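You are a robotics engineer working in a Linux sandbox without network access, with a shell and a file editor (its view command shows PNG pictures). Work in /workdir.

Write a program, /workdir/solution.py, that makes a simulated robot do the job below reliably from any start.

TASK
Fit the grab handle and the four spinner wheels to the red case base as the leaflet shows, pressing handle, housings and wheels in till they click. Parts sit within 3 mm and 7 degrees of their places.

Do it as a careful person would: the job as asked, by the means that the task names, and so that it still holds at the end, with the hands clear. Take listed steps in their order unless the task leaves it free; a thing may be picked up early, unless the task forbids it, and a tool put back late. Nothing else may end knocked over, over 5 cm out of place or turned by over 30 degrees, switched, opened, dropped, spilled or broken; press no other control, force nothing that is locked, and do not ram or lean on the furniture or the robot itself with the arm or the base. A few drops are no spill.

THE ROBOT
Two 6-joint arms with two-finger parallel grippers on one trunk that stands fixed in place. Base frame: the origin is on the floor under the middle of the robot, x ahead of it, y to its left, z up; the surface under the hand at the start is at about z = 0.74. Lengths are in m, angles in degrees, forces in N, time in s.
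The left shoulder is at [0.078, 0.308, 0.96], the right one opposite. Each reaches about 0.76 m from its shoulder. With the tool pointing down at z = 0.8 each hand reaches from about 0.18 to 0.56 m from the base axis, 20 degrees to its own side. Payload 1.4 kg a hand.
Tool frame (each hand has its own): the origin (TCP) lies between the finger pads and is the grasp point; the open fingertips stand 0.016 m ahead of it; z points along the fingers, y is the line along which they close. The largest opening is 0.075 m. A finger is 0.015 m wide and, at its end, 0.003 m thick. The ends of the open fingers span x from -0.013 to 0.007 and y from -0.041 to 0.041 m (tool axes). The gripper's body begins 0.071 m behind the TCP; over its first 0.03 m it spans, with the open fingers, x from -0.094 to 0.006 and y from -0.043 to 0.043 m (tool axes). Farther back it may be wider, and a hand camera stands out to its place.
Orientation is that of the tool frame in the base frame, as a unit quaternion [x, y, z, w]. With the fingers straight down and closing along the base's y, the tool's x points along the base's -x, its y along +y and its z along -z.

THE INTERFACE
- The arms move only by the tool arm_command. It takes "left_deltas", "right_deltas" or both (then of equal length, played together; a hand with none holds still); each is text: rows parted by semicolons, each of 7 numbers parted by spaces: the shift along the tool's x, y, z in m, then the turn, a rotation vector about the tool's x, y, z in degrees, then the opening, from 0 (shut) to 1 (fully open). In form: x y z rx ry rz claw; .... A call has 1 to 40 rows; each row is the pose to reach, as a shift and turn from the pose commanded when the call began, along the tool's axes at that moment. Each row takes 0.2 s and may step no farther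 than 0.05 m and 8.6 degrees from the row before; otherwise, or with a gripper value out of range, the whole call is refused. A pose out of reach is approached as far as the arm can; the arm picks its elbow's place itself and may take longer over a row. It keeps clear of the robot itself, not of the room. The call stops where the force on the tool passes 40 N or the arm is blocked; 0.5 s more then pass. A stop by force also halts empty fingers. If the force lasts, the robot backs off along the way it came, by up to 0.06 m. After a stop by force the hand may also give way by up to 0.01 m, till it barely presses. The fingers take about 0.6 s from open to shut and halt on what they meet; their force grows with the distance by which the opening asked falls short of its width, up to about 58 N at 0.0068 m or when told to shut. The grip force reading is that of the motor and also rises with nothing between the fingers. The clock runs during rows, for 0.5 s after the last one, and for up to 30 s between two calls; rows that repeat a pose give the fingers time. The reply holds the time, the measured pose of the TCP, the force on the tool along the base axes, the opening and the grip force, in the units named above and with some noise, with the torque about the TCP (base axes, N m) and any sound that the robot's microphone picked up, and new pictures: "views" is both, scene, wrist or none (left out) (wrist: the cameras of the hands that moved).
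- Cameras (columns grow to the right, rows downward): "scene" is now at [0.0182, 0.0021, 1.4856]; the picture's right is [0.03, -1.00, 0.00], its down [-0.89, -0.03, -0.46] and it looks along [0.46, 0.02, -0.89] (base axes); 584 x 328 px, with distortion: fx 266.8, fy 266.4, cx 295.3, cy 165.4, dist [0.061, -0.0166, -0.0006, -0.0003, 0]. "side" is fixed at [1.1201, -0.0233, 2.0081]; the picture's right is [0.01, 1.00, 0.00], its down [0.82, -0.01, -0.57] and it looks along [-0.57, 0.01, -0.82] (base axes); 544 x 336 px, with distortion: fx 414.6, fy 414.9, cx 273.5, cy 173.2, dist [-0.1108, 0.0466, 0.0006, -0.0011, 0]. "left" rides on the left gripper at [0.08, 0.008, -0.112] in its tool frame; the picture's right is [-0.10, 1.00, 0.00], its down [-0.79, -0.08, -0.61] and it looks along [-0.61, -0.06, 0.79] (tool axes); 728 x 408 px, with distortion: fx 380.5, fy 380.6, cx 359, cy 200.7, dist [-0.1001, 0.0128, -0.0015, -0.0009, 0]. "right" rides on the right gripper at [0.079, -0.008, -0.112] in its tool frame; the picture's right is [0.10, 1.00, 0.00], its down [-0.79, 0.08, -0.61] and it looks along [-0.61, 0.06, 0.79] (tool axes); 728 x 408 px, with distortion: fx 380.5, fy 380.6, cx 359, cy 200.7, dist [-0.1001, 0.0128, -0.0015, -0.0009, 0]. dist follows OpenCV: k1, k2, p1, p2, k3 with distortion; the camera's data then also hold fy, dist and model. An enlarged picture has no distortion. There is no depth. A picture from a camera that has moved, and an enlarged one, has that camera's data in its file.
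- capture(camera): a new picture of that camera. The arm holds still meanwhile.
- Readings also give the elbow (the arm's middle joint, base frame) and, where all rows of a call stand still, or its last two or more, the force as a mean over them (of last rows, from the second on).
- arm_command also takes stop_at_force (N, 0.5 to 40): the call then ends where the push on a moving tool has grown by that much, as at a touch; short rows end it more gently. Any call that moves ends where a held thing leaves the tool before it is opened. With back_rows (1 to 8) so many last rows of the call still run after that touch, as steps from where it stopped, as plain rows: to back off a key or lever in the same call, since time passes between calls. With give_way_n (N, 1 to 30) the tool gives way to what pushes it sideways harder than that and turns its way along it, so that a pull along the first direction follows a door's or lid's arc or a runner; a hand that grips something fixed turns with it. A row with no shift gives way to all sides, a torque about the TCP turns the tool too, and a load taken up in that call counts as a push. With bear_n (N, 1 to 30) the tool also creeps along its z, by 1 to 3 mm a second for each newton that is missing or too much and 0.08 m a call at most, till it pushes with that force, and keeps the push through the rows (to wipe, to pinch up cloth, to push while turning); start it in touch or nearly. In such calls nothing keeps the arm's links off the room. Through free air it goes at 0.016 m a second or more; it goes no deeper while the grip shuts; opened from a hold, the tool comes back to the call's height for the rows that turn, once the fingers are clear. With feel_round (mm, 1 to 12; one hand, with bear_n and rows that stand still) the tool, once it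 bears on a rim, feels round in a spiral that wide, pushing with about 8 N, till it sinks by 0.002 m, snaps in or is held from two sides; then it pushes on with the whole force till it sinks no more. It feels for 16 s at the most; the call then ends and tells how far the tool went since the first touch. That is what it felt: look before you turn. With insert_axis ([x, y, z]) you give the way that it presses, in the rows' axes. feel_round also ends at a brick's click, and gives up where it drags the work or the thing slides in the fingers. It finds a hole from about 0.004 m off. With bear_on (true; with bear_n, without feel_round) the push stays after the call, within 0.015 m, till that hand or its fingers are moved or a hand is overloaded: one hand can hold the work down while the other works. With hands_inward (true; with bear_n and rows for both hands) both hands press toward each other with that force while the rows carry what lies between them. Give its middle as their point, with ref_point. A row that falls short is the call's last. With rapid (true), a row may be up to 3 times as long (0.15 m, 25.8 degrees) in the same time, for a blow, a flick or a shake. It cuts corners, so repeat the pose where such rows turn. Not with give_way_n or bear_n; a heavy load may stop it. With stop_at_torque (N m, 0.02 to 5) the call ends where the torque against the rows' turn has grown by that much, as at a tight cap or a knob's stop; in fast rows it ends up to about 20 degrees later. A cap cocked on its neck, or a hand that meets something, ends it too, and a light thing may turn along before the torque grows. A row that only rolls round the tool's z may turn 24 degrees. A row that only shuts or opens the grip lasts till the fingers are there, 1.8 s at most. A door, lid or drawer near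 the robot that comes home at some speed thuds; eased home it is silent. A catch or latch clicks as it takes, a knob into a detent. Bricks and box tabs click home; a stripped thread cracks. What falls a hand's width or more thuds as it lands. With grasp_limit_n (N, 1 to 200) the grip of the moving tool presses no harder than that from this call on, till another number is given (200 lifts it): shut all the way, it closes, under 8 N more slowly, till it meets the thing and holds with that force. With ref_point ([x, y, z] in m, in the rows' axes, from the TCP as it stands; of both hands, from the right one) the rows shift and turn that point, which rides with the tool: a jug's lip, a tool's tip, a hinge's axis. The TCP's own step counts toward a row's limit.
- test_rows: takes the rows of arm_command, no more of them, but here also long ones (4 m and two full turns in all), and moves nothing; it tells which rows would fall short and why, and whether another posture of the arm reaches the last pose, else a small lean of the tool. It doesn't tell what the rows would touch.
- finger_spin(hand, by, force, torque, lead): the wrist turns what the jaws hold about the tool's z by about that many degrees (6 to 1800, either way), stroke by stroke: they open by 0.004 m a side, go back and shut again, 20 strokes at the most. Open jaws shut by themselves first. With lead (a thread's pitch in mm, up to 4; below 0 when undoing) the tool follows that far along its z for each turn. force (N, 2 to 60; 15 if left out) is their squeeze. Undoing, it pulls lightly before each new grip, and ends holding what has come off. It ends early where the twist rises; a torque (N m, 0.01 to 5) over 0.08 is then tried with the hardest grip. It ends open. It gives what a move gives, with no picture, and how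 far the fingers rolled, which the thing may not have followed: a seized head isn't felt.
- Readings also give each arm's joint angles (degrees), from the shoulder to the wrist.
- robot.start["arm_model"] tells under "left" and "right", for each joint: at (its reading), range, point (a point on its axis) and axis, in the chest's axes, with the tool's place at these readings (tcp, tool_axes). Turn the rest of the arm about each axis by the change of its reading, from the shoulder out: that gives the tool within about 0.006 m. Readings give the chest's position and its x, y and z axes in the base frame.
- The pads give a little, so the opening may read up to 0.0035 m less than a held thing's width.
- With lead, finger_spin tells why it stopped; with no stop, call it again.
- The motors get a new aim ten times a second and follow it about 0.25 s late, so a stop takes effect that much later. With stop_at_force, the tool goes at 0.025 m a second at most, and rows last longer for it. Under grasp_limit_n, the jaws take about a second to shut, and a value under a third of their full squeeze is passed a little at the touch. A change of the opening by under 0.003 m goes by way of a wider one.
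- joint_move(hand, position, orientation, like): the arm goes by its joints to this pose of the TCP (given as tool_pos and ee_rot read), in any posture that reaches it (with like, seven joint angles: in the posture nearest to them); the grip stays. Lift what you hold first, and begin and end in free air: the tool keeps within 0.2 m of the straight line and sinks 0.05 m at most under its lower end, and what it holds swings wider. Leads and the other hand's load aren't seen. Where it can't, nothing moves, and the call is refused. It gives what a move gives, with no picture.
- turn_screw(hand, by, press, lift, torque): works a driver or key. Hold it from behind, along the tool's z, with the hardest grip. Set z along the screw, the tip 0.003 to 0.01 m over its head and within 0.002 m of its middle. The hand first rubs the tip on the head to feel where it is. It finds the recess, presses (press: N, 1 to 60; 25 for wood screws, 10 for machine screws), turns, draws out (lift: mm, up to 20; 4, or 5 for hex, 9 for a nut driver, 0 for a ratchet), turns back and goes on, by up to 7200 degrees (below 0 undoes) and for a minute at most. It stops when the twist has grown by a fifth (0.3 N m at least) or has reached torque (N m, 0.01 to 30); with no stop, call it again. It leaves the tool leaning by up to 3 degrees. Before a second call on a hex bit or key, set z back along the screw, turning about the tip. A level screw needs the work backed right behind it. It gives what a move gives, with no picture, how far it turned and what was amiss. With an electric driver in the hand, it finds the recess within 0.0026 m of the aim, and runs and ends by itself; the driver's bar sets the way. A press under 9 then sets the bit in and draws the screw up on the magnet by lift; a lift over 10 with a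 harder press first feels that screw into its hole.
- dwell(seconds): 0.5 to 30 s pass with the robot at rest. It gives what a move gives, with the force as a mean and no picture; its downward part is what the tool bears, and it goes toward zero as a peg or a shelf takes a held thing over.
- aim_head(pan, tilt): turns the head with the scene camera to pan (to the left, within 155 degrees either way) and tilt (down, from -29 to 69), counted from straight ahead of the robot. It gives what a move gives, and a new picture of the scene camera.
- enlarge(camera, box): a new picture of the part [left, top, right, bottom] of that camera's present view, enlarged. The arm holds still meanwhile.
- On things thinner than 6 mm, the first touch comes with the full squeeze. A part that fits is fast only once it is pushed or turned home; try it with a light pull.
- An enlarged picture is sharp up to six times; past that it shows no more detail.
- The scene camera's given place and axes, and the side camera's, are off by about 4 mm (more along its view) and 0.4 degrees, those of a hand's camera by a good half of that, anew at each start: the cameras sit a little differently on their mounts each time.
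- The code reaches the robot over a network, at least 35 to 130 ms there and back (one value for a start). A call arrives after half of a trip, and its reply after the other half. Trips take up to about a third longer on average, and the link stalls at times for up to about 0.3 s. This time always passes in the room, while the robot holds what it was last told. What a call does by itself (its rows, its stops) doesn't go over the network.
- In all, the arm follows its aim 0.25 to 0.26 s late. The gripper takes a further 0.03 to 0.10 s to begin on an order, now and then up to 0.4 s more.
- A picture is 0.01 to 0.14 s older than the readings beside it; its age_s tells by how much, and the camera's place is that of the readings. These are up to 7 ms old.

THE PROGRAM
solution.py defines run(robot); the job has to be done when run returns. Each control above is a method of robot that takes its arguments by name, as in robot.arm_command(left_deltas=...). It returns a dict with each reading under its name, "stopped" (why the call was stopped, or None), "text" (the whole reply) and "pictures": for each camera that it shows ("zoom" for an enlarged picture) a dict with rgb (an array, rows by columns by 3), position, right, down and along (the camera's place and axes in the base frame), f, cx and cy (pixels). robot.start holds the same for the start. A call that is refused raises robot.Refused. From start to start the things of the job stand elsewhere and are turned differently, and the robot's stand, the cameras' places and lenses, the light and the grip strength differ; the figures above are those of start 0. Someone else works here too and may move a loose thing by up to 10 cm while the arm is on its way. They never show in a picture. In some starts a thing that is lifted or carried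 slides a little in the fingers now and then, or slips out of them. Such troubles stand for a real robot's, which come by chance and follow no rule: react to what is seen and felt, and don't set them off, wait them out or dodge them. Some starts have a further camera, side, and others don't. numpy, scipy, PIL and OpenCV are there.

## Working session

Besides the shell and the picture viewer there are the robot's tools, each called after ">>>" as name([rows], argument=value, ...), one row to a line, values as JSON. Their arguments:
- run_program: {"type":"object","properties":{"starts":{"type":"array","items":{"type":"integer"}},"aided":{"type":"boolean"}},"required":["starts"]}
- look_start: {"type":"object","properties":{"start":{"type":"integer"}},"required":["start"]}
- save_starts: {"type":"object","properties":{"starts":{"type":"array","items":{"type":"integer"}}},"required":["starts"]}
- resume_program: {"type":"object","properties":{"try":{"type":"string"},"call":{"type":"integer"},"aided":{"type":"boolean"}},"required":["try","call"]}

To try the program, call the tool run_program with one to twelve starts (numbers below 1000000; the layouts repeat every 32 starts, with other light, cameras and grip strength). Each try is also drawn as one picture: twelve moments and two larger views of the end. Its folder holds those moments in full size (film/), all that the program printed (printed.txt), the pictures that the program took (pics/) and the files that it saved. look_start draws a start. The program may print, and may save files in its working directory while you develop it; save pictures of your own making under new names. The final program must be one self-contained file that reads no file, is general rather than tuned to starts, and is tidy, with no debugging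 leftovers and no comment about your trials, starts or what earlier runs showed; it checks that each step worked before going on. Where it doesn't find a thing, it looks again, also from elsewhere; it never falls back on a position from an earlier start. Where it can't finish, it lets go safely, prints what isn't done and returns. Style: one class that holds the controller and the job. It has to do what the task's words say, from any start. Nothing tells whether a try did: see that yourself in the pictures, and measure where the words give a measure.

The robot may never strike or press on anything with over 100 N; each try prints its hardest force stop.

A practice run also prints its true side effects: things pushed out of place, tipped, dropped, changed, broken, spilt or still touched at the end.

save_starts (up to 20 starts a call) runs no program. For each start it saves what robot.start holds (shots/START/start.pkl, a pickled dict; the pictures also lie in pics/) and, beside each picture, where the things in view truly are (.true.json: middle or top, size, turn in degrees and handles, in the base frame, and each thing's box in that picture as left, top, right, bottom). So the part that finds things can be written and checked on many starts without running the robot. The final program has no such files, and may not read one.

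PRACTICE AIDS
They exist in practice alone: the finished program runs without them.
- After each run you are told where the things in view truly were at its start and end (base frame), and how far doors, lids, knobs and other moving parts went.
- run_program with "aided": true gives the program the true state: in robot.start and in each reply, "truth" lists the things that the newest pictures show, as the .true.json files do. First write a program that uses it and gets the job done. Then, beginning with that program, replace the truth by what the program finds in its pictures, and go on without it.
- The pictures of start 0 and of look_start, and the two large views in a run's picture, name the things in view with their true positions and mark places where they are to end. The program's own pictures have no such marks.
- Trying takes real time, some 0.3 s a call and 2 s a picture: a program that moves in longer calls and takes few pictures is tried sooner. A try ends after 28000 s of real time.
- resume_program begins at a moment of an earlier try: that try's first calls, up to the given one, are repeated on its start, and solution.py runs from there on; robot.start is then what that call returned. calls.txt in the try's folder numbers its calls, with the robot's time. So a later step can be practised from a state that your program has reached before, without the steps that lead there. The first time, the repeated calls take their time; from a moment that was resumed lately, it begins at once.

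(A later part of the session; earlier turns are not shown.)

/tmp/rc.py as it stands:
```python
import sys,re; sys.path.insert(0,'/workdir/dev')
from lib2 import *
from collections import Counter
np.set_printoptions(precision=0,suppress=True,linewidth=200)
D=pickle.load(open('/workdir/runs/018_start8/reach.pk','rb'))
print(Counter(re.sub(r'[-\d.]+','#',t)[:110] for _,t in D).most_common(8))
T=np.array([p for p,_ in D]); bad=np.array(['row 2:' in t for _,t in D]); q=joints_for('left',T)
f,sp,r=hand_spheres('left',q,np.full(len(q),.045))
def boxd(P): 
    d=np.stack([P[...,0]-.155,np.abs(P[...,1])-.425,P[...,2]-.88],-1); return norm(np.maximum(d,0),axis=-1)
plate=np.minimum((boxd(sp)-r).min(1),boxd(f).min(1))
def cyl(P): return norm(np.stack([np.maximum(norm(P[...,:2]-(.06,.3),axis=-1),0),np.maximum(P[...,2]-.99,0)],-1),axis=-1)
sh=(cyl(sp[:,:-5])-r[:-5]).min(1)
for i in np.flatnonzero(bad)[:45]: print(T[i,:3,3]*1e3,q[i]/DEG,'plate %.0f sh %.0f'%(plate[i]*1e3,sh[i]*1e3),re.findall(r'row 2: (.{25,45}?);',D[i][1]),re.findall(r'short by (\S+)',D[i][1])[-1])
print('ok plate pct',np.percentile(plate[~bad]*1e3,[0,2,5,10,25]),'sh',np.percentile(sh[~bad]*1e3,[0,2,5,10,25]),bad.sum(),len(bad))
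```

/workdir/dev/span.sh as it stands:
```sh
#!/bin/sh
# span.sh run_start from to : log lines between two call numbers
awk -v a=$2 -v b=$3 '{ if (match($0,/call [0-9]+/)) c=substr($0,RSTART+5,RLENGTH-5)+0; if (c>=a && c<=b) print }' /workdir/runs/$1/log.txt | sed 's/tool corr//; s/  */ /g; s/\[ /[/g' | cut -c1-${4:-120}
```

```bash
cd /workdir && cat >> /tmp/rc.py <<'E'
print('----')
P=np.concatenate([sp,f],1); R=np.r_[r,np.zeros(f.shape[1])]; res=[]
for X,Y,z0,z1 in product((.14,.15,.155,.165,.175),(.40,.425,.45),(.70,.80,.83,.85),(.87,.88,.89,.90,.92)):
    d=np.stack([P[...,0]-X,np.abs(P[...,1])-Y,np.maximum(P[...,2]-z1,z0-P[...,2])],-1); d=(norm(np.maximum(d,0),axis=-1)-R).min(1)
    th=d[bad].max(); res.append((int((d[~bad]<=th).sum()),X,Y,z0,z1,round(th*1e3,1)))
for x in sorted(res)[:8]: print(x)
d=np.stack([P[...,0]-.155,np.abs(P[...,1])-.425,P[...,2]-.88],-1); d=norm(np.maximum(d,0),axis=-1)-R
for name,m in (('bad',bad),('ok',~bad&(d.min(1)<.016))):
    k=d[m].argmin(1); print(name,[(int(a),int(b*1e3),int(z*1e3)) for a,b,z in zip(k,d[m].min(1),P[m][np.arange(len(k)),k,2])][:40])
print(len(r))
E
python3 /tmp/rc.py | sed -n '/----/,$p'
```

```text
----
(60, 0.165, 0.45, 0.7, 0.87, np.float64(6.3))
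(62, 0.175, 0.45, 0.8, 0.87, np.float64(0.0))
(68, 0.175, 0.45, 0.7, 0.87, np.float64(0.0))
(70, 0.165, 0.45, 0.8, 0.87, np.float64(8.9))
(74, 0.175, 0.45, 0.8, 0.88, np.float64(0.0))
(77, 0.165, 0.45, 0.7, 0.88, np.float64(6.3))
(80, 0.175, 0.45, 0.7, 0.88, np.float64(0.0))
(81, 0.155, 0.45, 0.7, 0.87, np.float64(16.3))
bad [(67, 1, 864), (0, 11, 838), (67, 14, 850), (193, 3, 780), (91, 9, 824), (66, 4, 824), (91, 6, 811), (90, 15, 819), (66, 12, 810), (67, 8, 846), (1, 5, 863), (189, 0, 784), (106, 4, 874), (97, 1, 881), (66, 12, 825), (97, 1, 881), (67, 12, 814), (91, 8, 833), (67, 8, 825), (1, 10, 846), (91, 5, 825), (67, 3, 824), (99, 0, 877), (67, 12, 812), (67, 14, 834), (91, 7, 840), (90, 13, 840), (67, 14, 853), (193, 13, 772), (150, 22, 791), (67, 1, 835), (67, 4, 829), (53, 16, 863), (67, 14, 853), (67, 13, 808), (1, 12, 863)]
ok [(106, 6, 880), (107, 8, 863), (91, 0, 831), (94, 10, 888), (90, 0, 833), (104, 6, 869), (106, 10, 868), (105, 6, 870), (109, 1, 875), (94, 3, 883), (107, 7, 881), (97, 2, 882), (104, 6, 846), (108, 9, 881), (106, 12, 874), (109, 0, 880), (190, 0, 760), (87, 0, 819), (107, 7, 872), (115, 9, 918), (90, 2, 833), (107, 4, 846), (104, 9, 882), (90, 1, 830), (199, 14, 756), (106, 3, 873), (106, 11, 869), (115, 13, 905), (188, 0, 757), (105, 9, 879), (90, 0, 834), (104, 11, 878), (97, 2, 882), (104, 15, 868), (109, 0, 863), (90, 0, 825), (115, 6, 885), (91, 13, 835), (100, 1, 881), (104, 11, 863)]
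122
```

```bash
cd /workdir && dev/span.sh 014_start5 392 426 150; dev/span.sh 014_start1 533 557 | grep -v "^ held"; dev/span.sh 014_start7 498 560 | grep -v "^ held" | head -50
```

```text
SURVEY s094 call 392 clock 504 real 564 cpu 85 (+2.0) missing [] ba0.55 le0.78 st0.66 st0.66 wh0.48 wh0.45 wh0.42 wh0.44 fo0.46
PLAN skew 0 wheel fork left (0.203 0.194 0.755) up 69 risk 12.6 tilt 26 cpu 6.8
 look w095 call 394 left [-42 28 115 66 0 38]
 part 0.49 n203 [-1.4 1.1 5.1 0.6 -2. 0.1]
 grip w29.2 open 43.2 tilt 26 [3. -11.1 2.5]
 look w096 call 396 left [-42 35 118 55 1 36]
 part 0.50 n264 [-0.2 -0.1 -1. 0.6 0.1 -0.2]
 trim 1.7 in 2
 opening 0.0 -> 28.3 call 400
 look w097 call 403 left [-42 30 120 59 1 36]
 held 0.51 n290 [-1.2 0.8 0.1 0.2 2. -1.4]
STATION (0.310 0.171 0.754) table relay onward 6.4 tilt 27 call 403
 look w098 call 405 left [-42 13 103 87 1 37]
 held 0.53 n292 [0. -0.1 0.1 0.1 0.1 0. ]
 HEARD thud, thud call 414
 opening 36.2 -> 36.3 call 414
SURVEY s099 call 423 clock 560 real 617 cpu 95 (+2.4) missing [] ba0.54 le0.78 st0.67 st0.65 wh0.48 wh0.46 wh0.41 wh0.44 fo0.47
PLAN skew 0 wheel fork left (0.487 0.353 0.755) up 103 risk 9.3 tilt 43 cpu 0.6
 look w100 call 425 left [8 14 138 -11 -6 11]
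 part 0.47 n206 [0.7 -3.9 -7.1 0.6 2.4 -1.8]
 grip w24.6 open 38.6 tilt 45 [-10.4 11.6 40.5]
 opening 0.0 -> 11.0 call 534
 look w134 call 537 right [22 32 104 7 1 -2]
STATION (0.405 0.192 0.844) seat final onward 0.0 tilt 59 call 537
 look w135 call 539 right [65 58 40 49 -51 49]
 base 0.49 n261 [1.9 1.4 0.3 -0. -0.1 -0.7]
 look w136 call 541 right [64 58 47 44 -50 49]
 base 0.54 n420 [-1.5 -0.7 0.3 -0. -0. 0.1]
 trim 1.9 in 3
 look w137 call 546 right [65 57 50 41 -51 50]
 base 0.55 n439 [-0.5 -0.3 0.8 0. -0.1 0.1]
 trim 1.4 in 0
 off [0.3 -0.5 32.2 0.6 0.7 -0.3]
 trim 9.5 in 3
 look w138 call 552 right [64 57 51 38 -51 50]
 base 0.45 n442 [-0.6 0.2 -0.1 -0. -0.2 0.1]
 trim 9.8 in 0
 trim 9.8 in 3
 look w139 call 556 right [64 57 51 38 -51 50]
 base 0.43 n448 [-0.1 0. -0.1 0. -0.1 0. ]
 trim 9.8 in 0
 trim 10.0 in 3
 look w117 call 498 left [43 38 104 49 -22 -45]
STATION (0.344 -0.081 0.812) seat relay onward 3.1 tilt 78 call 498
 look w118 call 500 left [-63 13 145 -59 27 -13]
 look w119 call 502 left [-63 21 147 -67 27 -12]
 base 0.49 n311 [6. 1.6 -7.3 0.3 -0.1 0.6]
 trim 1.8 in 3
 look w120 call 507 left [-62 24 145 -71 26 -13]
 base 0.43 n277 [-0.8 -1.2 0.2 0.2 0.2 -0.1]
 trim 2.9 in 0
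 trim 2.7 in 3
 look w121 call 511 left [-62 24 145 -69 27 -13]
 base 0.44 n344 [0.1 -0.5 -0.3 0.3 -0. -0.2]
 trim 2.3 in 0
 trim 1.1 in 1
 look w122 call 513 left [-62 24 145 -70 27 -13]
 base 0.42 n270 [0. 0. 0. -0. -0. -0.]
 base 0.46 n251 [-1.1 1.1 0.6 0.5 -0.2 -0.8]
 trim 2.1 in 0
 trim 1.6 in 3
 look w123 call 517 left [-63 25 144 -71 29 -12]
 base 0.38 n327 [0. 0. -0. 0. 0. -0.]
 base 0.44 n330 [0.1 2.2 2. -0.1 0.1 0.8]
 off [-0.4 3.3 18.4 0.3 -0.2 -1. ]
 off [6.6 7.1 17.5 1.8 -3.4 0.7]
 press 3
 off [6. 7.3 16.5 1.7 -3.3 0.7]
 press 6
 off [5.8 5.3 14.2 1.5 -3. 0.4]
 press 10
 look w124 call 523 left [-64 30 144 -77 30 -13]
 base 0.14 n571 [0. 0. 0. -0. -0. -0.]
 base 0.14 n592 [0. 0. 0. -0. -0. -0.]
 base 0.47 n307 [-8.6 2. 2.2 -0.4 -1.7 0.2]
 off [6.7 8.6 19. 2.7 -3.6 0.2]
SETBACK call 523 RuntimeError: the wheel fork didn't go in
SURVEY s125 call 533 clock 705 real 843 cpu 160 (+2.0) missing [] ba0.51 le0.78 st0.65 st0.64 wh0.46 wh0.48 wh0.45 wh0.4
 look w126 call 534 left [11 12 113 53 -1 9]
STATION (0.348 0.136 0.812) seat relay onward 3.0 tilt 78 call 534
 look w127 call 536 left [2 -1 151 -16 -74 40]
 look w128 call 538 left [1 6 154 -26 -73 39]
 base 0.16 n473 [0. 0. 0. 0. -0. 0.]
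 base 0.16 n490 [0. 0. 0. 0. -0. 0.]
 base 0.32 n375 [0. 0. 0. 0. -0. 0.]
SETBACK call 538 RuntimeError: the base isn't where it was
SURVEY s129 call 548 clock 728 real 877 cpu 169 (+1.6) missing [] ba0.51 le0.78 st0.65 st0.63 wh0.50 wh0.48 wh0.46 wh0.3
 look w130 call 549 left [12 13 112 54 0 10]
STATION (0.349 -0.088 0.812) seat relay onward 3.0 tilt 78 call 549
 look w131 call 551 left [-66 15 142 -55 33 -14]
 look w132 call 553 left [-65 21 143 -62 32 -14]
 base 0.49 n331 [12.4 -5.8 -3.2 -0.2 1.1 0.6]
```

```bash
cd /workdir; ls; ls src dev; wc -l src/*; cat dev/build.py; cat dev/ed.py
```

```text
dev
pics
runs
shots
solution.py
src
start0
dev:
__pycache__
before.py
both.sh
brief.py
build.py
d1.py
d2.py
ed.py
lib.py
lib2.py
log.py
mont.py
old
only_prepare.py
p1.py
p2.py
p3.py
probe1.py
r1.py
resume.py
resume.sh
snaps.py
span.sh
src_013

src:
a_geometry.py
b_shapes.py
c_things.py
d_edges.py
e_finding.py
f_planning.py
g_control.py
  169 src/a_geometry.py
  128 src/b_shapes.py
  101 src/c_things.py
  135 src/d_edges.py
  220 src/e_finding.py
  211 src/f_planning.py
  765 src/g_control.py
 1729 total
"""dev: build.py final -> solution.py is the real program; build.py debug [module] -> solution.py is a frozen copy plus the logging subclass"""
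import glob,sys
code='\n\n'.join(open(f).read().rstrip('\n')+'\n' for f in sorted(glob.glob('/workdir/src/[a-z]_*.py')))
if sys.argv[1]=='debug': code+='\n\n'+''.join(open('/workdir/dev/%s.py'%m).read() for m in ['log']+sys.argv[2:])
open('/workdir/solution.py','w').write(code); compile(code,'solution.py','exec'); print(len(code.split('\n')),'lines')
"""dev: sub(letter, old, new) edits a source piece"""
import glob
def path(c): return glob.glob('/workdir/src/%s_*.py'%c)[0] if len(c)==1 else c
def sub(c,a,b,n=1):
    f=path(c); s=open(f).read(); assert a in s,(f,a); assert n==0 or s.count(a)==1,(f,a,s.count(a)); open(f,'w').write(s.replace(a,b))
def between(c,a,b,new):
    f=path(c); s=open(f).read(); i=s.index(a); j=s.index(b,i+1) if b else len(s); open(f,'w').write(s[:i]+new+s[j:])
```

```bash
cd /workdir; cat src/g_control.py | head -420
```

```text
# ---------------------------------------------------------------- the controller and the job

HEAD_FIELD = np.array([-1, -0.31, 0.9, 0.45])
WRIST_BOX = [100, 0, 620, 292]
WRIST_CAMERA = {hand: pose(rz((90 + 5.62 * side) * DEG) @ rx(-37.74 * DEG), (0.08, 0.008 * side, -0.112))
                for hand, side in SIDE.items()}
STIFFNESS = np.array([80, 80, 80, 10, 10, 10.0])
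FRICTION_LAG = np.radians([0.3, 0.7, 0.45, 0.45, 0.45, 0.45])
STICK_SLIP = np.radians([0.15, 0.2, 0.25, 0.13, 0.12, 0.1])

# The filter's state has rows of six: the base's twist, then for each arm its joints' offsets, gains and play,
# the twists of its root and its camera, and a drift of the tool that fades as the arm moves on.
ARM_ROWS = {'left': slice(1, 7), 'right': slice(7, 13)}
ARM_SCATTER = np.array([[2 * DEG] * 6, [0.012] * 6, np.radians([0.2, 0.03, 0.03, 0.03, 0.1, 0.1]),
                        [7 * MM] * 3 + [0.6 * DEG] * 3, [2 * MM, 2 * MM, 3.5 * MM] + [0.25 * DEG] * 3,
                        [0.8 * MM] * 3 + [0.2 * DEG] * 3])
MID_JOINTS = np.radians([0, 25, 90, 55, 0, 0])
MID_TABLE = pose(p=(0.4, 0, 0.8))

MOST_SETBACKS, MOST_MOVES = 30, 70


def require(condition, trouble):
    """Breaks off the present move; the job goes on from a new survey."""
    if not condition:
        raise RuntimeError(trouble)


def looking_at(hand, target, yaw, tilt, distance):
    """The tool pose that has a target in the middle of the wrist view."""
    R, mount = rz(yaw * DEG) @ ry(np.pi - tilt * DEG), WRIST_CAMERA[hand]
    return pose(R, target - R @ apply(mount, distance * rx(14 * DEG)[:, 2]))


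class Assembler:
    def __init__(self, robot):
        self.robot = robot
        self.reading = robot.start
        self.clicked = False
        self.aim = {hand: self.joints(hand) for hand in SIDE}
        self.opening = {hand: FULL_OPENING for hand in SIDE}
        self.lag = {hand: np.array([-FRICTION_LAG, FRICTION_LAG]) for hand in SIDE}
        self.state = np.zeros((13, 6))
        self.cover = np.diag(np.vstack([np.zeros(6), ARM_SCATTER, ARM_SCATTER]).ravel() ** 2)
        self.last_look = dict(self.aim)
        self.tiles = []
        self.base_origin = None
        self.label = 0.0
        self.things = []
        self.held = None
        self.stance = None
        self.rescues = 8
        self.maps = {}
        self.room = Record(field=None, roots=None, table=None, clutter=None, mishaps=[])

    # ------------------------------------------------------------ readings and the arms' true places

    def call(self, control, **arguments):
        reply = getattr(self.robot, control)(**arguments)
        if 'left_tool_pos' in reply:
            self.reading = reply
        self.clicked |= 'snap' in str(reply.get('heard'))
        return reply

    def joints(self, hand):
        """The joint readings, sharpened by the finer reading of the tool's place."""
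        a, side = self.reading[hand + '_joint angles'], SIDE[hand]
        q = np.radians([-side * a[0], a[1], a[3], a[4], side * (a[5] - 90), -side * a[6]])
        J, miss = jacobian(hand, q, np.zeros(3))[:3], self.reading[hand + '_tool_pos'] - tool_pose(hand, q)[:3, 3]
        return q + J.T @ np.linalg.solve(J @ J.T + 0.002 * np.eye(3), miss)

    def links(self, hand, state=None):
        """The joint readings, less the play that each joint has taken up on its last way."""
        q, play = self.joints(hand), (self.state if state is None else state)[ARM_ROWS[hand]][2]
        return q - play * np.tanh((self.aim[hand] - q) / (0.15 * DEG))

    def tool(self, hand, state=None):
        offset, gain, *_, drift = (self.state if state is None else state)[ARM_ROWS[hand]]
        q = self.links(hand, state)
        return nudge(self.root(hand, state) @ tool_pose(hand, q + offset + gain * (q - MID_JOINTS)), drift)

    def root(self, hand, state=None):
        return nudge(MID_TABLE, (self.state if state is None else state)[ARM_ROWS[hand]][3]) @ inv(MID_TABLE)

    def mount(self, hand, state=None):
        return nudge(WRIST_CAMERA[hand], (self.state if state is None else state)[ARM_ROWS[hand]][4])

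    def camera(self, hand, state=None):
        return self.tool(hand, state) @ self.mount(hand, state)

    def base(self, state=None):
        return nudge(self.base_origin, (self.state if state is None else state)[0])

    def readings_at(self, hand, q):
        """What the joints read, play aside, when they truly stand at some angles."""
        offset, gain = self.state[ARM_ROWS[hand]][:2]
        return (q - offset + gain * MID_JOINTS) / (1 + gain)

    def solve(self, hand, T):
        """The joint readings at which the tool truly stands at T."""
        drift = nudge(np.eye(4), self.state[ARM_ROWS[hand]][5])
        return self.readings_at(hand, joints_for(hand, inv(self.root(hand)) @ T @ inv(drift)))

    # ------------------------------------------------------------ moving

    def send(self, hand, aims):
        """Commands a row of joint aims."""
        while len(aims):
            twists = twist_to(tool_pose(hand, self.aim[hand]), tool_pose(hand, aims[:40]))
            twists = twists[np.maximum.accumulate(norm(twists[:, 3:], axis=1)) < 150 * DEG]
            rows = np.c_[twists[:, :3], twists[:, 3:] / DEG, np.full(len(twists), self.opening[hand] / FULL_OPENING)]
            text = ';'.join(' '.join(f'{value:.6f}' for value in row) for row in rows)
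            stop = self.call('arm_command', views='none', **{hand + '_deltas': text})['stopped']
            self.aim[hand], aims = self.joints(hand) if stop else aims[len(rows) - 1], aims[len(rows):]
            require(not stop, f'the {hand} arm stopped: {stop}')

    def fix_aim(self, hand):
        """Makes the commanded pose known again, by commanding the present one. Only in free air."""
        T = tool_pose(hand, self.joints(hand))
        with suppress(self.robot.Refused):
            q = self.joints(hand)
            self.call('joint_move', hand=hand, position=T[:3, 3].tolist(), like=self.reading[hand + '_joint angles'],
                      orientation=Rotation.from_matrix(T[:3, :3]).as_quat().tolist())
            self.aim[hand] = q

    def follow(self, hand, goals):
        """Leads the joints through goals, making up for their friction and play; a joint with no way to go rests."""
        leads = self.lag[hand] + np.outer((-1, 1), self.state[ARM_ROWS[hand]][2])
        first = at = self.links(hand)
        aim, aims, way = self.aim[hand], [], np.zeros(6)
        for goal in np.clip(goals, *JOINT_RANGE.T):
            goes = np.abs(goal - at) > 0.04 * DEG
            way = np.where(goes, np.sign(goal - at), way)
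            aim, at = np.where(goes, goal + np.where(way > 0, leads[1], leads[0]), aim), np.where(goes, goal, at)
            aims.append(aim)
        self.send(hand, paced(hand, self.aim[hand], aims))
        lag = self.aim[hand] - self.joints(hand)
        learnt = ((at - first) * way > 1.5 * DEG) & (np.abs(lag) < 3 * FRICTION_LAG)
        self.lag[hand] += 0.25 * (learnt & (way == [[-1], [1]])) * (lag - self.lag[hand])

    def glide(self, hand, *poses, pace=0.015):
        """Moves the tool in straight lines through some poses."""
        steps = [straight_line(A, B, pace) for A, B in zip([self.tool(hand), *poses], poses)]
        self.follow(hand, self.solve(hand, np.vstack(steps)))

    def travel(self, hand, goal):
        """Moves the tool to a pose by the joints, over whatever is in the way."""
        load = apply(self.held.grip, self.held.item.kind.points[::60]) if self.holds(hand) else np.zeros((1, 3))
        way = route(self.map_room(), hand, self.tool(hand), goal, self.reading[hand + '_width'], load)
        require(way is not None, f'no free way for the {hand} arm')
        self.follow(hand, self.readings_at(hand, way))

    def set_opening(self, hand, opening):
        self.opening[hand] = min(opening, FULL_OPENING)
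        self.send(hand, self.aim[hand][None])

    def trim(self, hand, T, point, slack, tries=4):
        """Small steps of as few joints as will do, till a point of the tool is as near its goal as slack allows.

        slack is the covariance of the errors that may stay, in the robot's axes. Gives the error in those terms.
        """
        weight = np.linalg.cholesky(inv(slack)).T
        for attempt in range(tries + 1):
            now = self.tool(hand)
            error = weight @ np.r_[apply(T, point) - apply(now, point), rotvec(T[:3, :3] @ now[:3, :3].T)]
            J = weight @ jacobian(hand, self.joints(hand), point)
            steps = [use * (np.linalg.pinv(J * use) @ error) for use in product((0, 1), repeat=6)]
            step = min(steps, key=lambda s: np.sum((error - J @ s) ** 2) + np.sum((J * STICK_SLIP * (s != 0)) ** 2))
            if norm(error) < 1 or attempt == tries or not step.any():
                return norm(error)
            self.follow(hand, (self.links(hand) + step)[None])

    def press(self, hand, point, force):
        """Aims the soft joints so that a point of the tool bears down with a force."""
        q = self.joints(hand)
        bend = -force * jacobian(hand, q, point)[2] / STIFFNESS
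        aim = q + bend + np.tanh(bend / FRICTION_LAG) * FRICTION_LAG
        self.send(hand, np.vstack([joint_line(hand, self.aim[hand], aim, 0.01), aim]))

    def ease(self, hand):
        """Takes the strain off the joints."""
        self.send(hand, joint_line(hand, self.aim[hand], self.joints(hand), 0.015))

    # ------------------------------------------------------------ seeing with a hand's camera

    def wrist_view(self, hand):
        view = make_view(self.call('enlarge', camera=hand, box=WRIST_BOX)['pictures']['zoom'])
        q = self.joints(hand)
        kept = 0.97 * np.exp(-norm(q - self.last_look[hand]) / (25 * DEG))
        self.last_look[hand] = q
        drift = np.arange(6) + 6 * (ARM_ROWS[hand].stop - 1)
        self.state.ravel()[drift] *= kept
        self.cover[drift] *= kept
        self.cover[:, drift] *= kept
        self.cover[drift, drift] += (1 - kept ** 2) * ARM_SCATTER[5] ** 2
        view.hand, view.pose, view.fingers = hand, self.camera(hand), finger_shape(self.reading[hand + '_width'], pad=1.0)
        view.screens = [apply(inv(self.mount(hand)), view.fingers.faces)]
        return view

    def forecast(self, predict):
        """A pose that depends on the filter's state, its derivative and its covariance."""
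        T = predict(self.state)
        steps = 1e-5 * np.eye(self.state.size).reshape(-1, *self.state.shape)
        J = 1e5 * twist_to(T, np.array([predict(self.state + step) for step in steps])).T
        return T, J, J @ self.cover @ J.T + spread(0.1 * MM, 0.03 * DEG)

    def learn(self, view, shape, predict, least):
        """Fits a shape where the filter expects it in a view, and updates the filter if the fit has that support."""
        before = self.state
        T, J, cover = self.forecast(predict)
        found = fit_shape(view, shape, T, cover, view.screens, passes=4)
        if found.support < least:
            return False
        for _ in range(2):
            gain = self.cover @ J.T @ inv(cover)
            self.state = before + (gain @ (twist_to(T, found.pose) + J @ (self.state - before).ravel())).reshape(-1, 6)
            T, J, cover = self.forecast(predict)
        gain = self.cover @ J.T @ inv(cover)
        self.cover = self.cover - gain @ (cover - inv(inv(cover) + found.information)) @ gain.T
        view.pose = self.camera(view.hand)
        return True

    def see_fingers(self, view):
        bare = Record(**{**vars(view), 'screens': []})
        return self.learn(bare, finger_shape(self.reading[view.hand + '_width']),
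                          lambda state: inv(self.mount(view.hand, state)), 0.5)

    def loosen_base(self, shift):
        self.cover[:6, :6] += np.diag([shift, shift, 0, 0, 0, shift / 0.2]) ** 2

    def work(self):
        """The shape of the base with the parts on it."""
        return solid(BASE.shape, *[moved(item.kind.shape, item.seat) for item in self.things if item.seat is not None])

    def see_base(self, view):
        return self.learn(view, self.work(), lambda state: inv(self.camera(view.hand, state)) @ self.base(state), 0.42)

    def see_held(self, view):
        """Measures how the held part sits in the fingers, between which it may have slid or swung."""
        shape, mount = self.held.item.kind.shape, self.mount(view.hand)
        screens = [*view.screens, apply(inv(view.pose) @ self.base(), self.work().faces)]

        def fit(grip, shift, swing, passes):
            cover = spread((shift, 0.6 * shift, shift), (1.5 * DEG, swing, 1.5 * DEG), inv(grip) @ PADS)
            return fit_shape(view, shape, inv(mount) @ grip, cover, screens, passes)
        found = fit(self.held.grip, 1.2 * MM, 2 * DEG, 4)
        for turns in (ry(np.radians(np.arange(-105, 106, 15))), rz(np.radians(np.arange(-48, 49, 8)))):
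            if found.support < 0.85 * max(self.held.support, 0.45):
                grips = PADS @ pose(turns) @ inv(PADS) @ self.held.grip
                best = max((fit(grip, 4 * MM, 8 * DEG, 3) for grip in grips), key=lambda other: other.support)
                best = fit(mount @ best.pose, 1.2 * MM, 2 * DEG, 4)
                found = best if best.support > 1.12 * found.support else found
        self.held.support = found.support * (found.support > 0.33)
        if self.held.support:
            self.held.grip = mount @ found.pose
            view.screens = [*view.screens, apply(found.pose, shape.faces)]

    def see_steady(self, hand):
        """A view in which the held part sits much as it did before."""
        view, before = self.wrist_view(hand), self.held.grip
        self.see_held(view)
        slid = twist_to(before, self.held.grip)
        require(self.held.support, f'can\'t make out the {self.held.item.kind.name} in the hand')
        require(norm(slid[:3]) < 7 * MM and norm(slid[3:]) < 10 * DEG, f'the {self.held.item.kind.name} slid in the fingers')
        return view

    def see_work(self, hand):
        """One look at the held part and the base together. From some sides the base is out of the picture."""
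        view = self.see_steady(hand)
        self.loosen_base(0.2 * MM)
        if len(edge_samples(view, self.work(), inv(view.pose) @ self.base(), view.screens).edge) > 90:
            self.find_base(view)

    def find_base(self, view):
        """Fits the base; if need be, with more doubt about the arm's joints and the base's place."""
        offsets = np.arange(6) + 6 * ARM_ROWS[view.hand].start
        for doubt in (1, 2):
            if self.see_base(view):
                return
            self.cover[offsets, offsets] += (0.4 * doubt * DEG) ** 2
            self.loosen_base(3 * doubt * MM)
        require(self.see_base(view), 'the base isn\'t where it was')

    def see_part(self, view, item, T, cover):
        """The pose of a part that should be near T, and the support for it."""
        others = [apply(inv(view.pose) @ self.place(other), other.kind.shape.faces) for other in self.things
                  if other is not item and other.kind is not LEAFLET and near(self.place(other), other.kind, T)]
        found = fit_shape(view, item.kind.shape, inv(view.pose) @ T, cover, [*view.screens, *others], passes=4)
        return Record(pose=view.pose @ found.pose, support=found.support)

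    def search_view(self, view):
        """Readies a wrist view for a search."""
        prepare_search(view, silhouette(view, view.fingers, self.tool(view.hand)))
        return view

    # ------------------------------------------------------------ surveying the table

    def place(self, item):
        return item.pose if item.seat is None else self.base() @ item.seat

    def forget(self, item):
        self.things = [other for other in self.things if other is not item]

    def holds(self, hand):
        return self.held is not None and self.held.hand == hand

    def park(self, hand):
        if self.room.field is None:
            self.follow(hand, joint_line(hand, self.joints(hand), PARKED[hand], 0.04))
        elif self.holds(hand):
            self.travel(hand, pose(ry(np.pi), (0.34, 0.36 * SIDE[hand], 0.89)))
        elif norm(self.joints(hand) - PARKED[hand]) > 12 * DEG:
            self.travel(hand, tool_pose(hand, PARKED[hand]))
            self.fix_aim(hand)

    def head_view(self):
        if not self.tiles:
            self.tiles = tiles_of(self.call('aim_head', pan=0, tilt=56)['pictures']['scene'], HEAD_FIELD)
        view = make_view(joined([self.call('enlarge', camera='scene', box=box)['pictures']['zoom'] for box in self.tiles], HEAD_FIELD))
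        prepare_search(view, np.any([arm_mask(view, hand, self.joints(hand)) for hand in SIDE], axis=0))
        return view

    def level_at(self, view, pixel):
        """The height of what a part that shows at a pixel rests on."""
        for item in self.things:
            if item.kind.top and covers(item, ground(view, pixel, TABLE_Z + item.kind.top + 12 * MM)):
                return TABLE_Z + item.kind.top
        return TABLE_Z

    def track(self, view, kinds):
        """Checks that the loose things of some kinds are still in their places, and looks for those that aren't."""
        for item in [item for item in self.things if item.kind in kinds and item.seat is None]:
            fit = examine(view, item.kind, item.pose)
            if fit.quality > max(0.25, 0.7 * item.quality) and fit.in_sight > 0.5:
                level = self.level_at(view, pixels_of(view, apply(fit.pose, item.kind.middle))) if item.kind in PARTS else TABLE_Z
                item.pose, item.quality = set_down(view, item.kind, fit.pose, level), fit.quality
            elif fit.in_sight > 0.5:
                self.forget(item)
                continue
            account_for(view, item.kind, item.pose)
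        self.find(view, kinds)

    def find(self, view, kinds):
        wanted = [kind for kind in kinds for _ in range(self.missing(kind))]
        for fit in search(view, wanted, self.level_at if kinds[0] in PARTS else lambda *_: TABLE_Z):
            self.things.append(Record(kind=fit.kind, pose=fit.pose, quality=fit.quality, seat=None, done=False))

    def missing(self, kind):
        items = self.things + ([self.held.item] if self.held else [])
        return kind.count - sum(item.kind is kind for item in items)

    def note_base(self):
        """Takes the base's place from the survey, keeping its front and what the filter has learnt."""
        require(not self.missing(BASE), 'can\'t find the base')
        T = next(item.pose for item in self.things if item.kind is BASE)
        T = pose(rz(np.arctan2(T[1, 0], T[0, 0])), (*T[:2, 3], TABLE_Z))
        if self.base_origin is None:
            self.base_origin = T
        T = T @ pose(rz(np.pi * (T[:3, 0] @ self.base_origin[:3, 0] < 0)))
        moved_by = norm(twist_to(self.base_origin, T) * (1, 1, 1, 0.2, 0.2, 0.2))
        if moved_by > 2 * MM:
            self.base_origin = T
            self.loosen_base(min(moved_by, 3 * MM))

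    def survey(self):
        for hand in SIDE:
            self.park(hand)
        view = self.head_view()
        bare, fitted = view.screens, [item for item in self.things if item.seat is not None]
        for item in fitted:
            account_for(view, item.kind, self.base_origin @ item.seat)
            view.screens = [*view.screens, apply(inv(view.pose) @ self.base_origin @ item.seat, item.kind.shape.faces)]
        self.track(view, [BASE])
        self.note_base()
        view.screens = [*bare, view.screens[-1]]
        for kinds in ([LEAFLET], STANDS, [HANDLE, HOUSING, WHEEL], [FORK]):
            self.track(view, kinds)
        self.room.table, self.room.clutter = table_map(view)
        self.maps = {}
        self.map_room()
        return view

    def room_with(self, things):
        return Record(**{**vars(self.room), 'field': distance_field(relief(self.room.clutter, things))})

    def map_room(self, leaving=None):
        """Works out the clearances for the things as they stand, or as if one of them weren't there."""
        things = [(item.kind, self.place(item)) for item in self.things if item is not leaving]
        key = b''.join(T.tobytes() for _, T in things)
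        if key not in self.maps:
            self.maps = dict([*self.maps.items()][-1:]) | {key: self.room_with(things).field}
        self.room.field, self.room.roots = self.maps[key], {hand: self.root(hand) for hand in SIDE}
        return self.room

    def look_from(self, hand, target, outlooks):
        """Takes a wrist view of a target from the first outlook (yaw, tilt, distance) with room for the hand."""
        poses = np.array([looking_at(hand, target, yaw * SIDE[hand], tilt, distance) for yaw, tilt, distance in outlooks])
        free = np.flatnonzero(stance_risks(self.room, hand, poses, np.full(len(poses), FULL_OPENING)) < 3)
        if len(free):
            self.travel(hand, poses[free[0]])
            return self.wrist_view(hand)

    def calibrate(self, hand):
        """Looks at the base from several sides, to learn the arm's errors and which side the label is on."""
        seen = 0
        for yaw, tilt, distance in ((-40, 0, 0.36), (0, 20, 0.3), (-75, 10, 0.3), (-20, 5, 0.3), (-55, 20, 0.33), (10, 0, 0.33)):
            outlooks = [(yaw, tilt + more, distance * share) for more in (0, 10, 20) for share in (1, 0.9)]
            view = self.look_from(hand, self.base()[:3, 3] + (0, 0.05 * SIDE[hand], 0.05), outlooks)
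            if view and not seen:
                self.see_fingers(view)
            if view and self.see_base(view):
                self.label += label_vote(view, self.base())
                seen += 1
            if seen == 3:
                return self.park(hand)
        require(seen > 1, f'the {hand} hand\'s camera can\'t make out the base')

    def face_label(self):
        """Turns the base's axes so that its label faces -y."""
        require(abs(self.label) > 0.1, 'can\'t tell which side of the base has the label')
```

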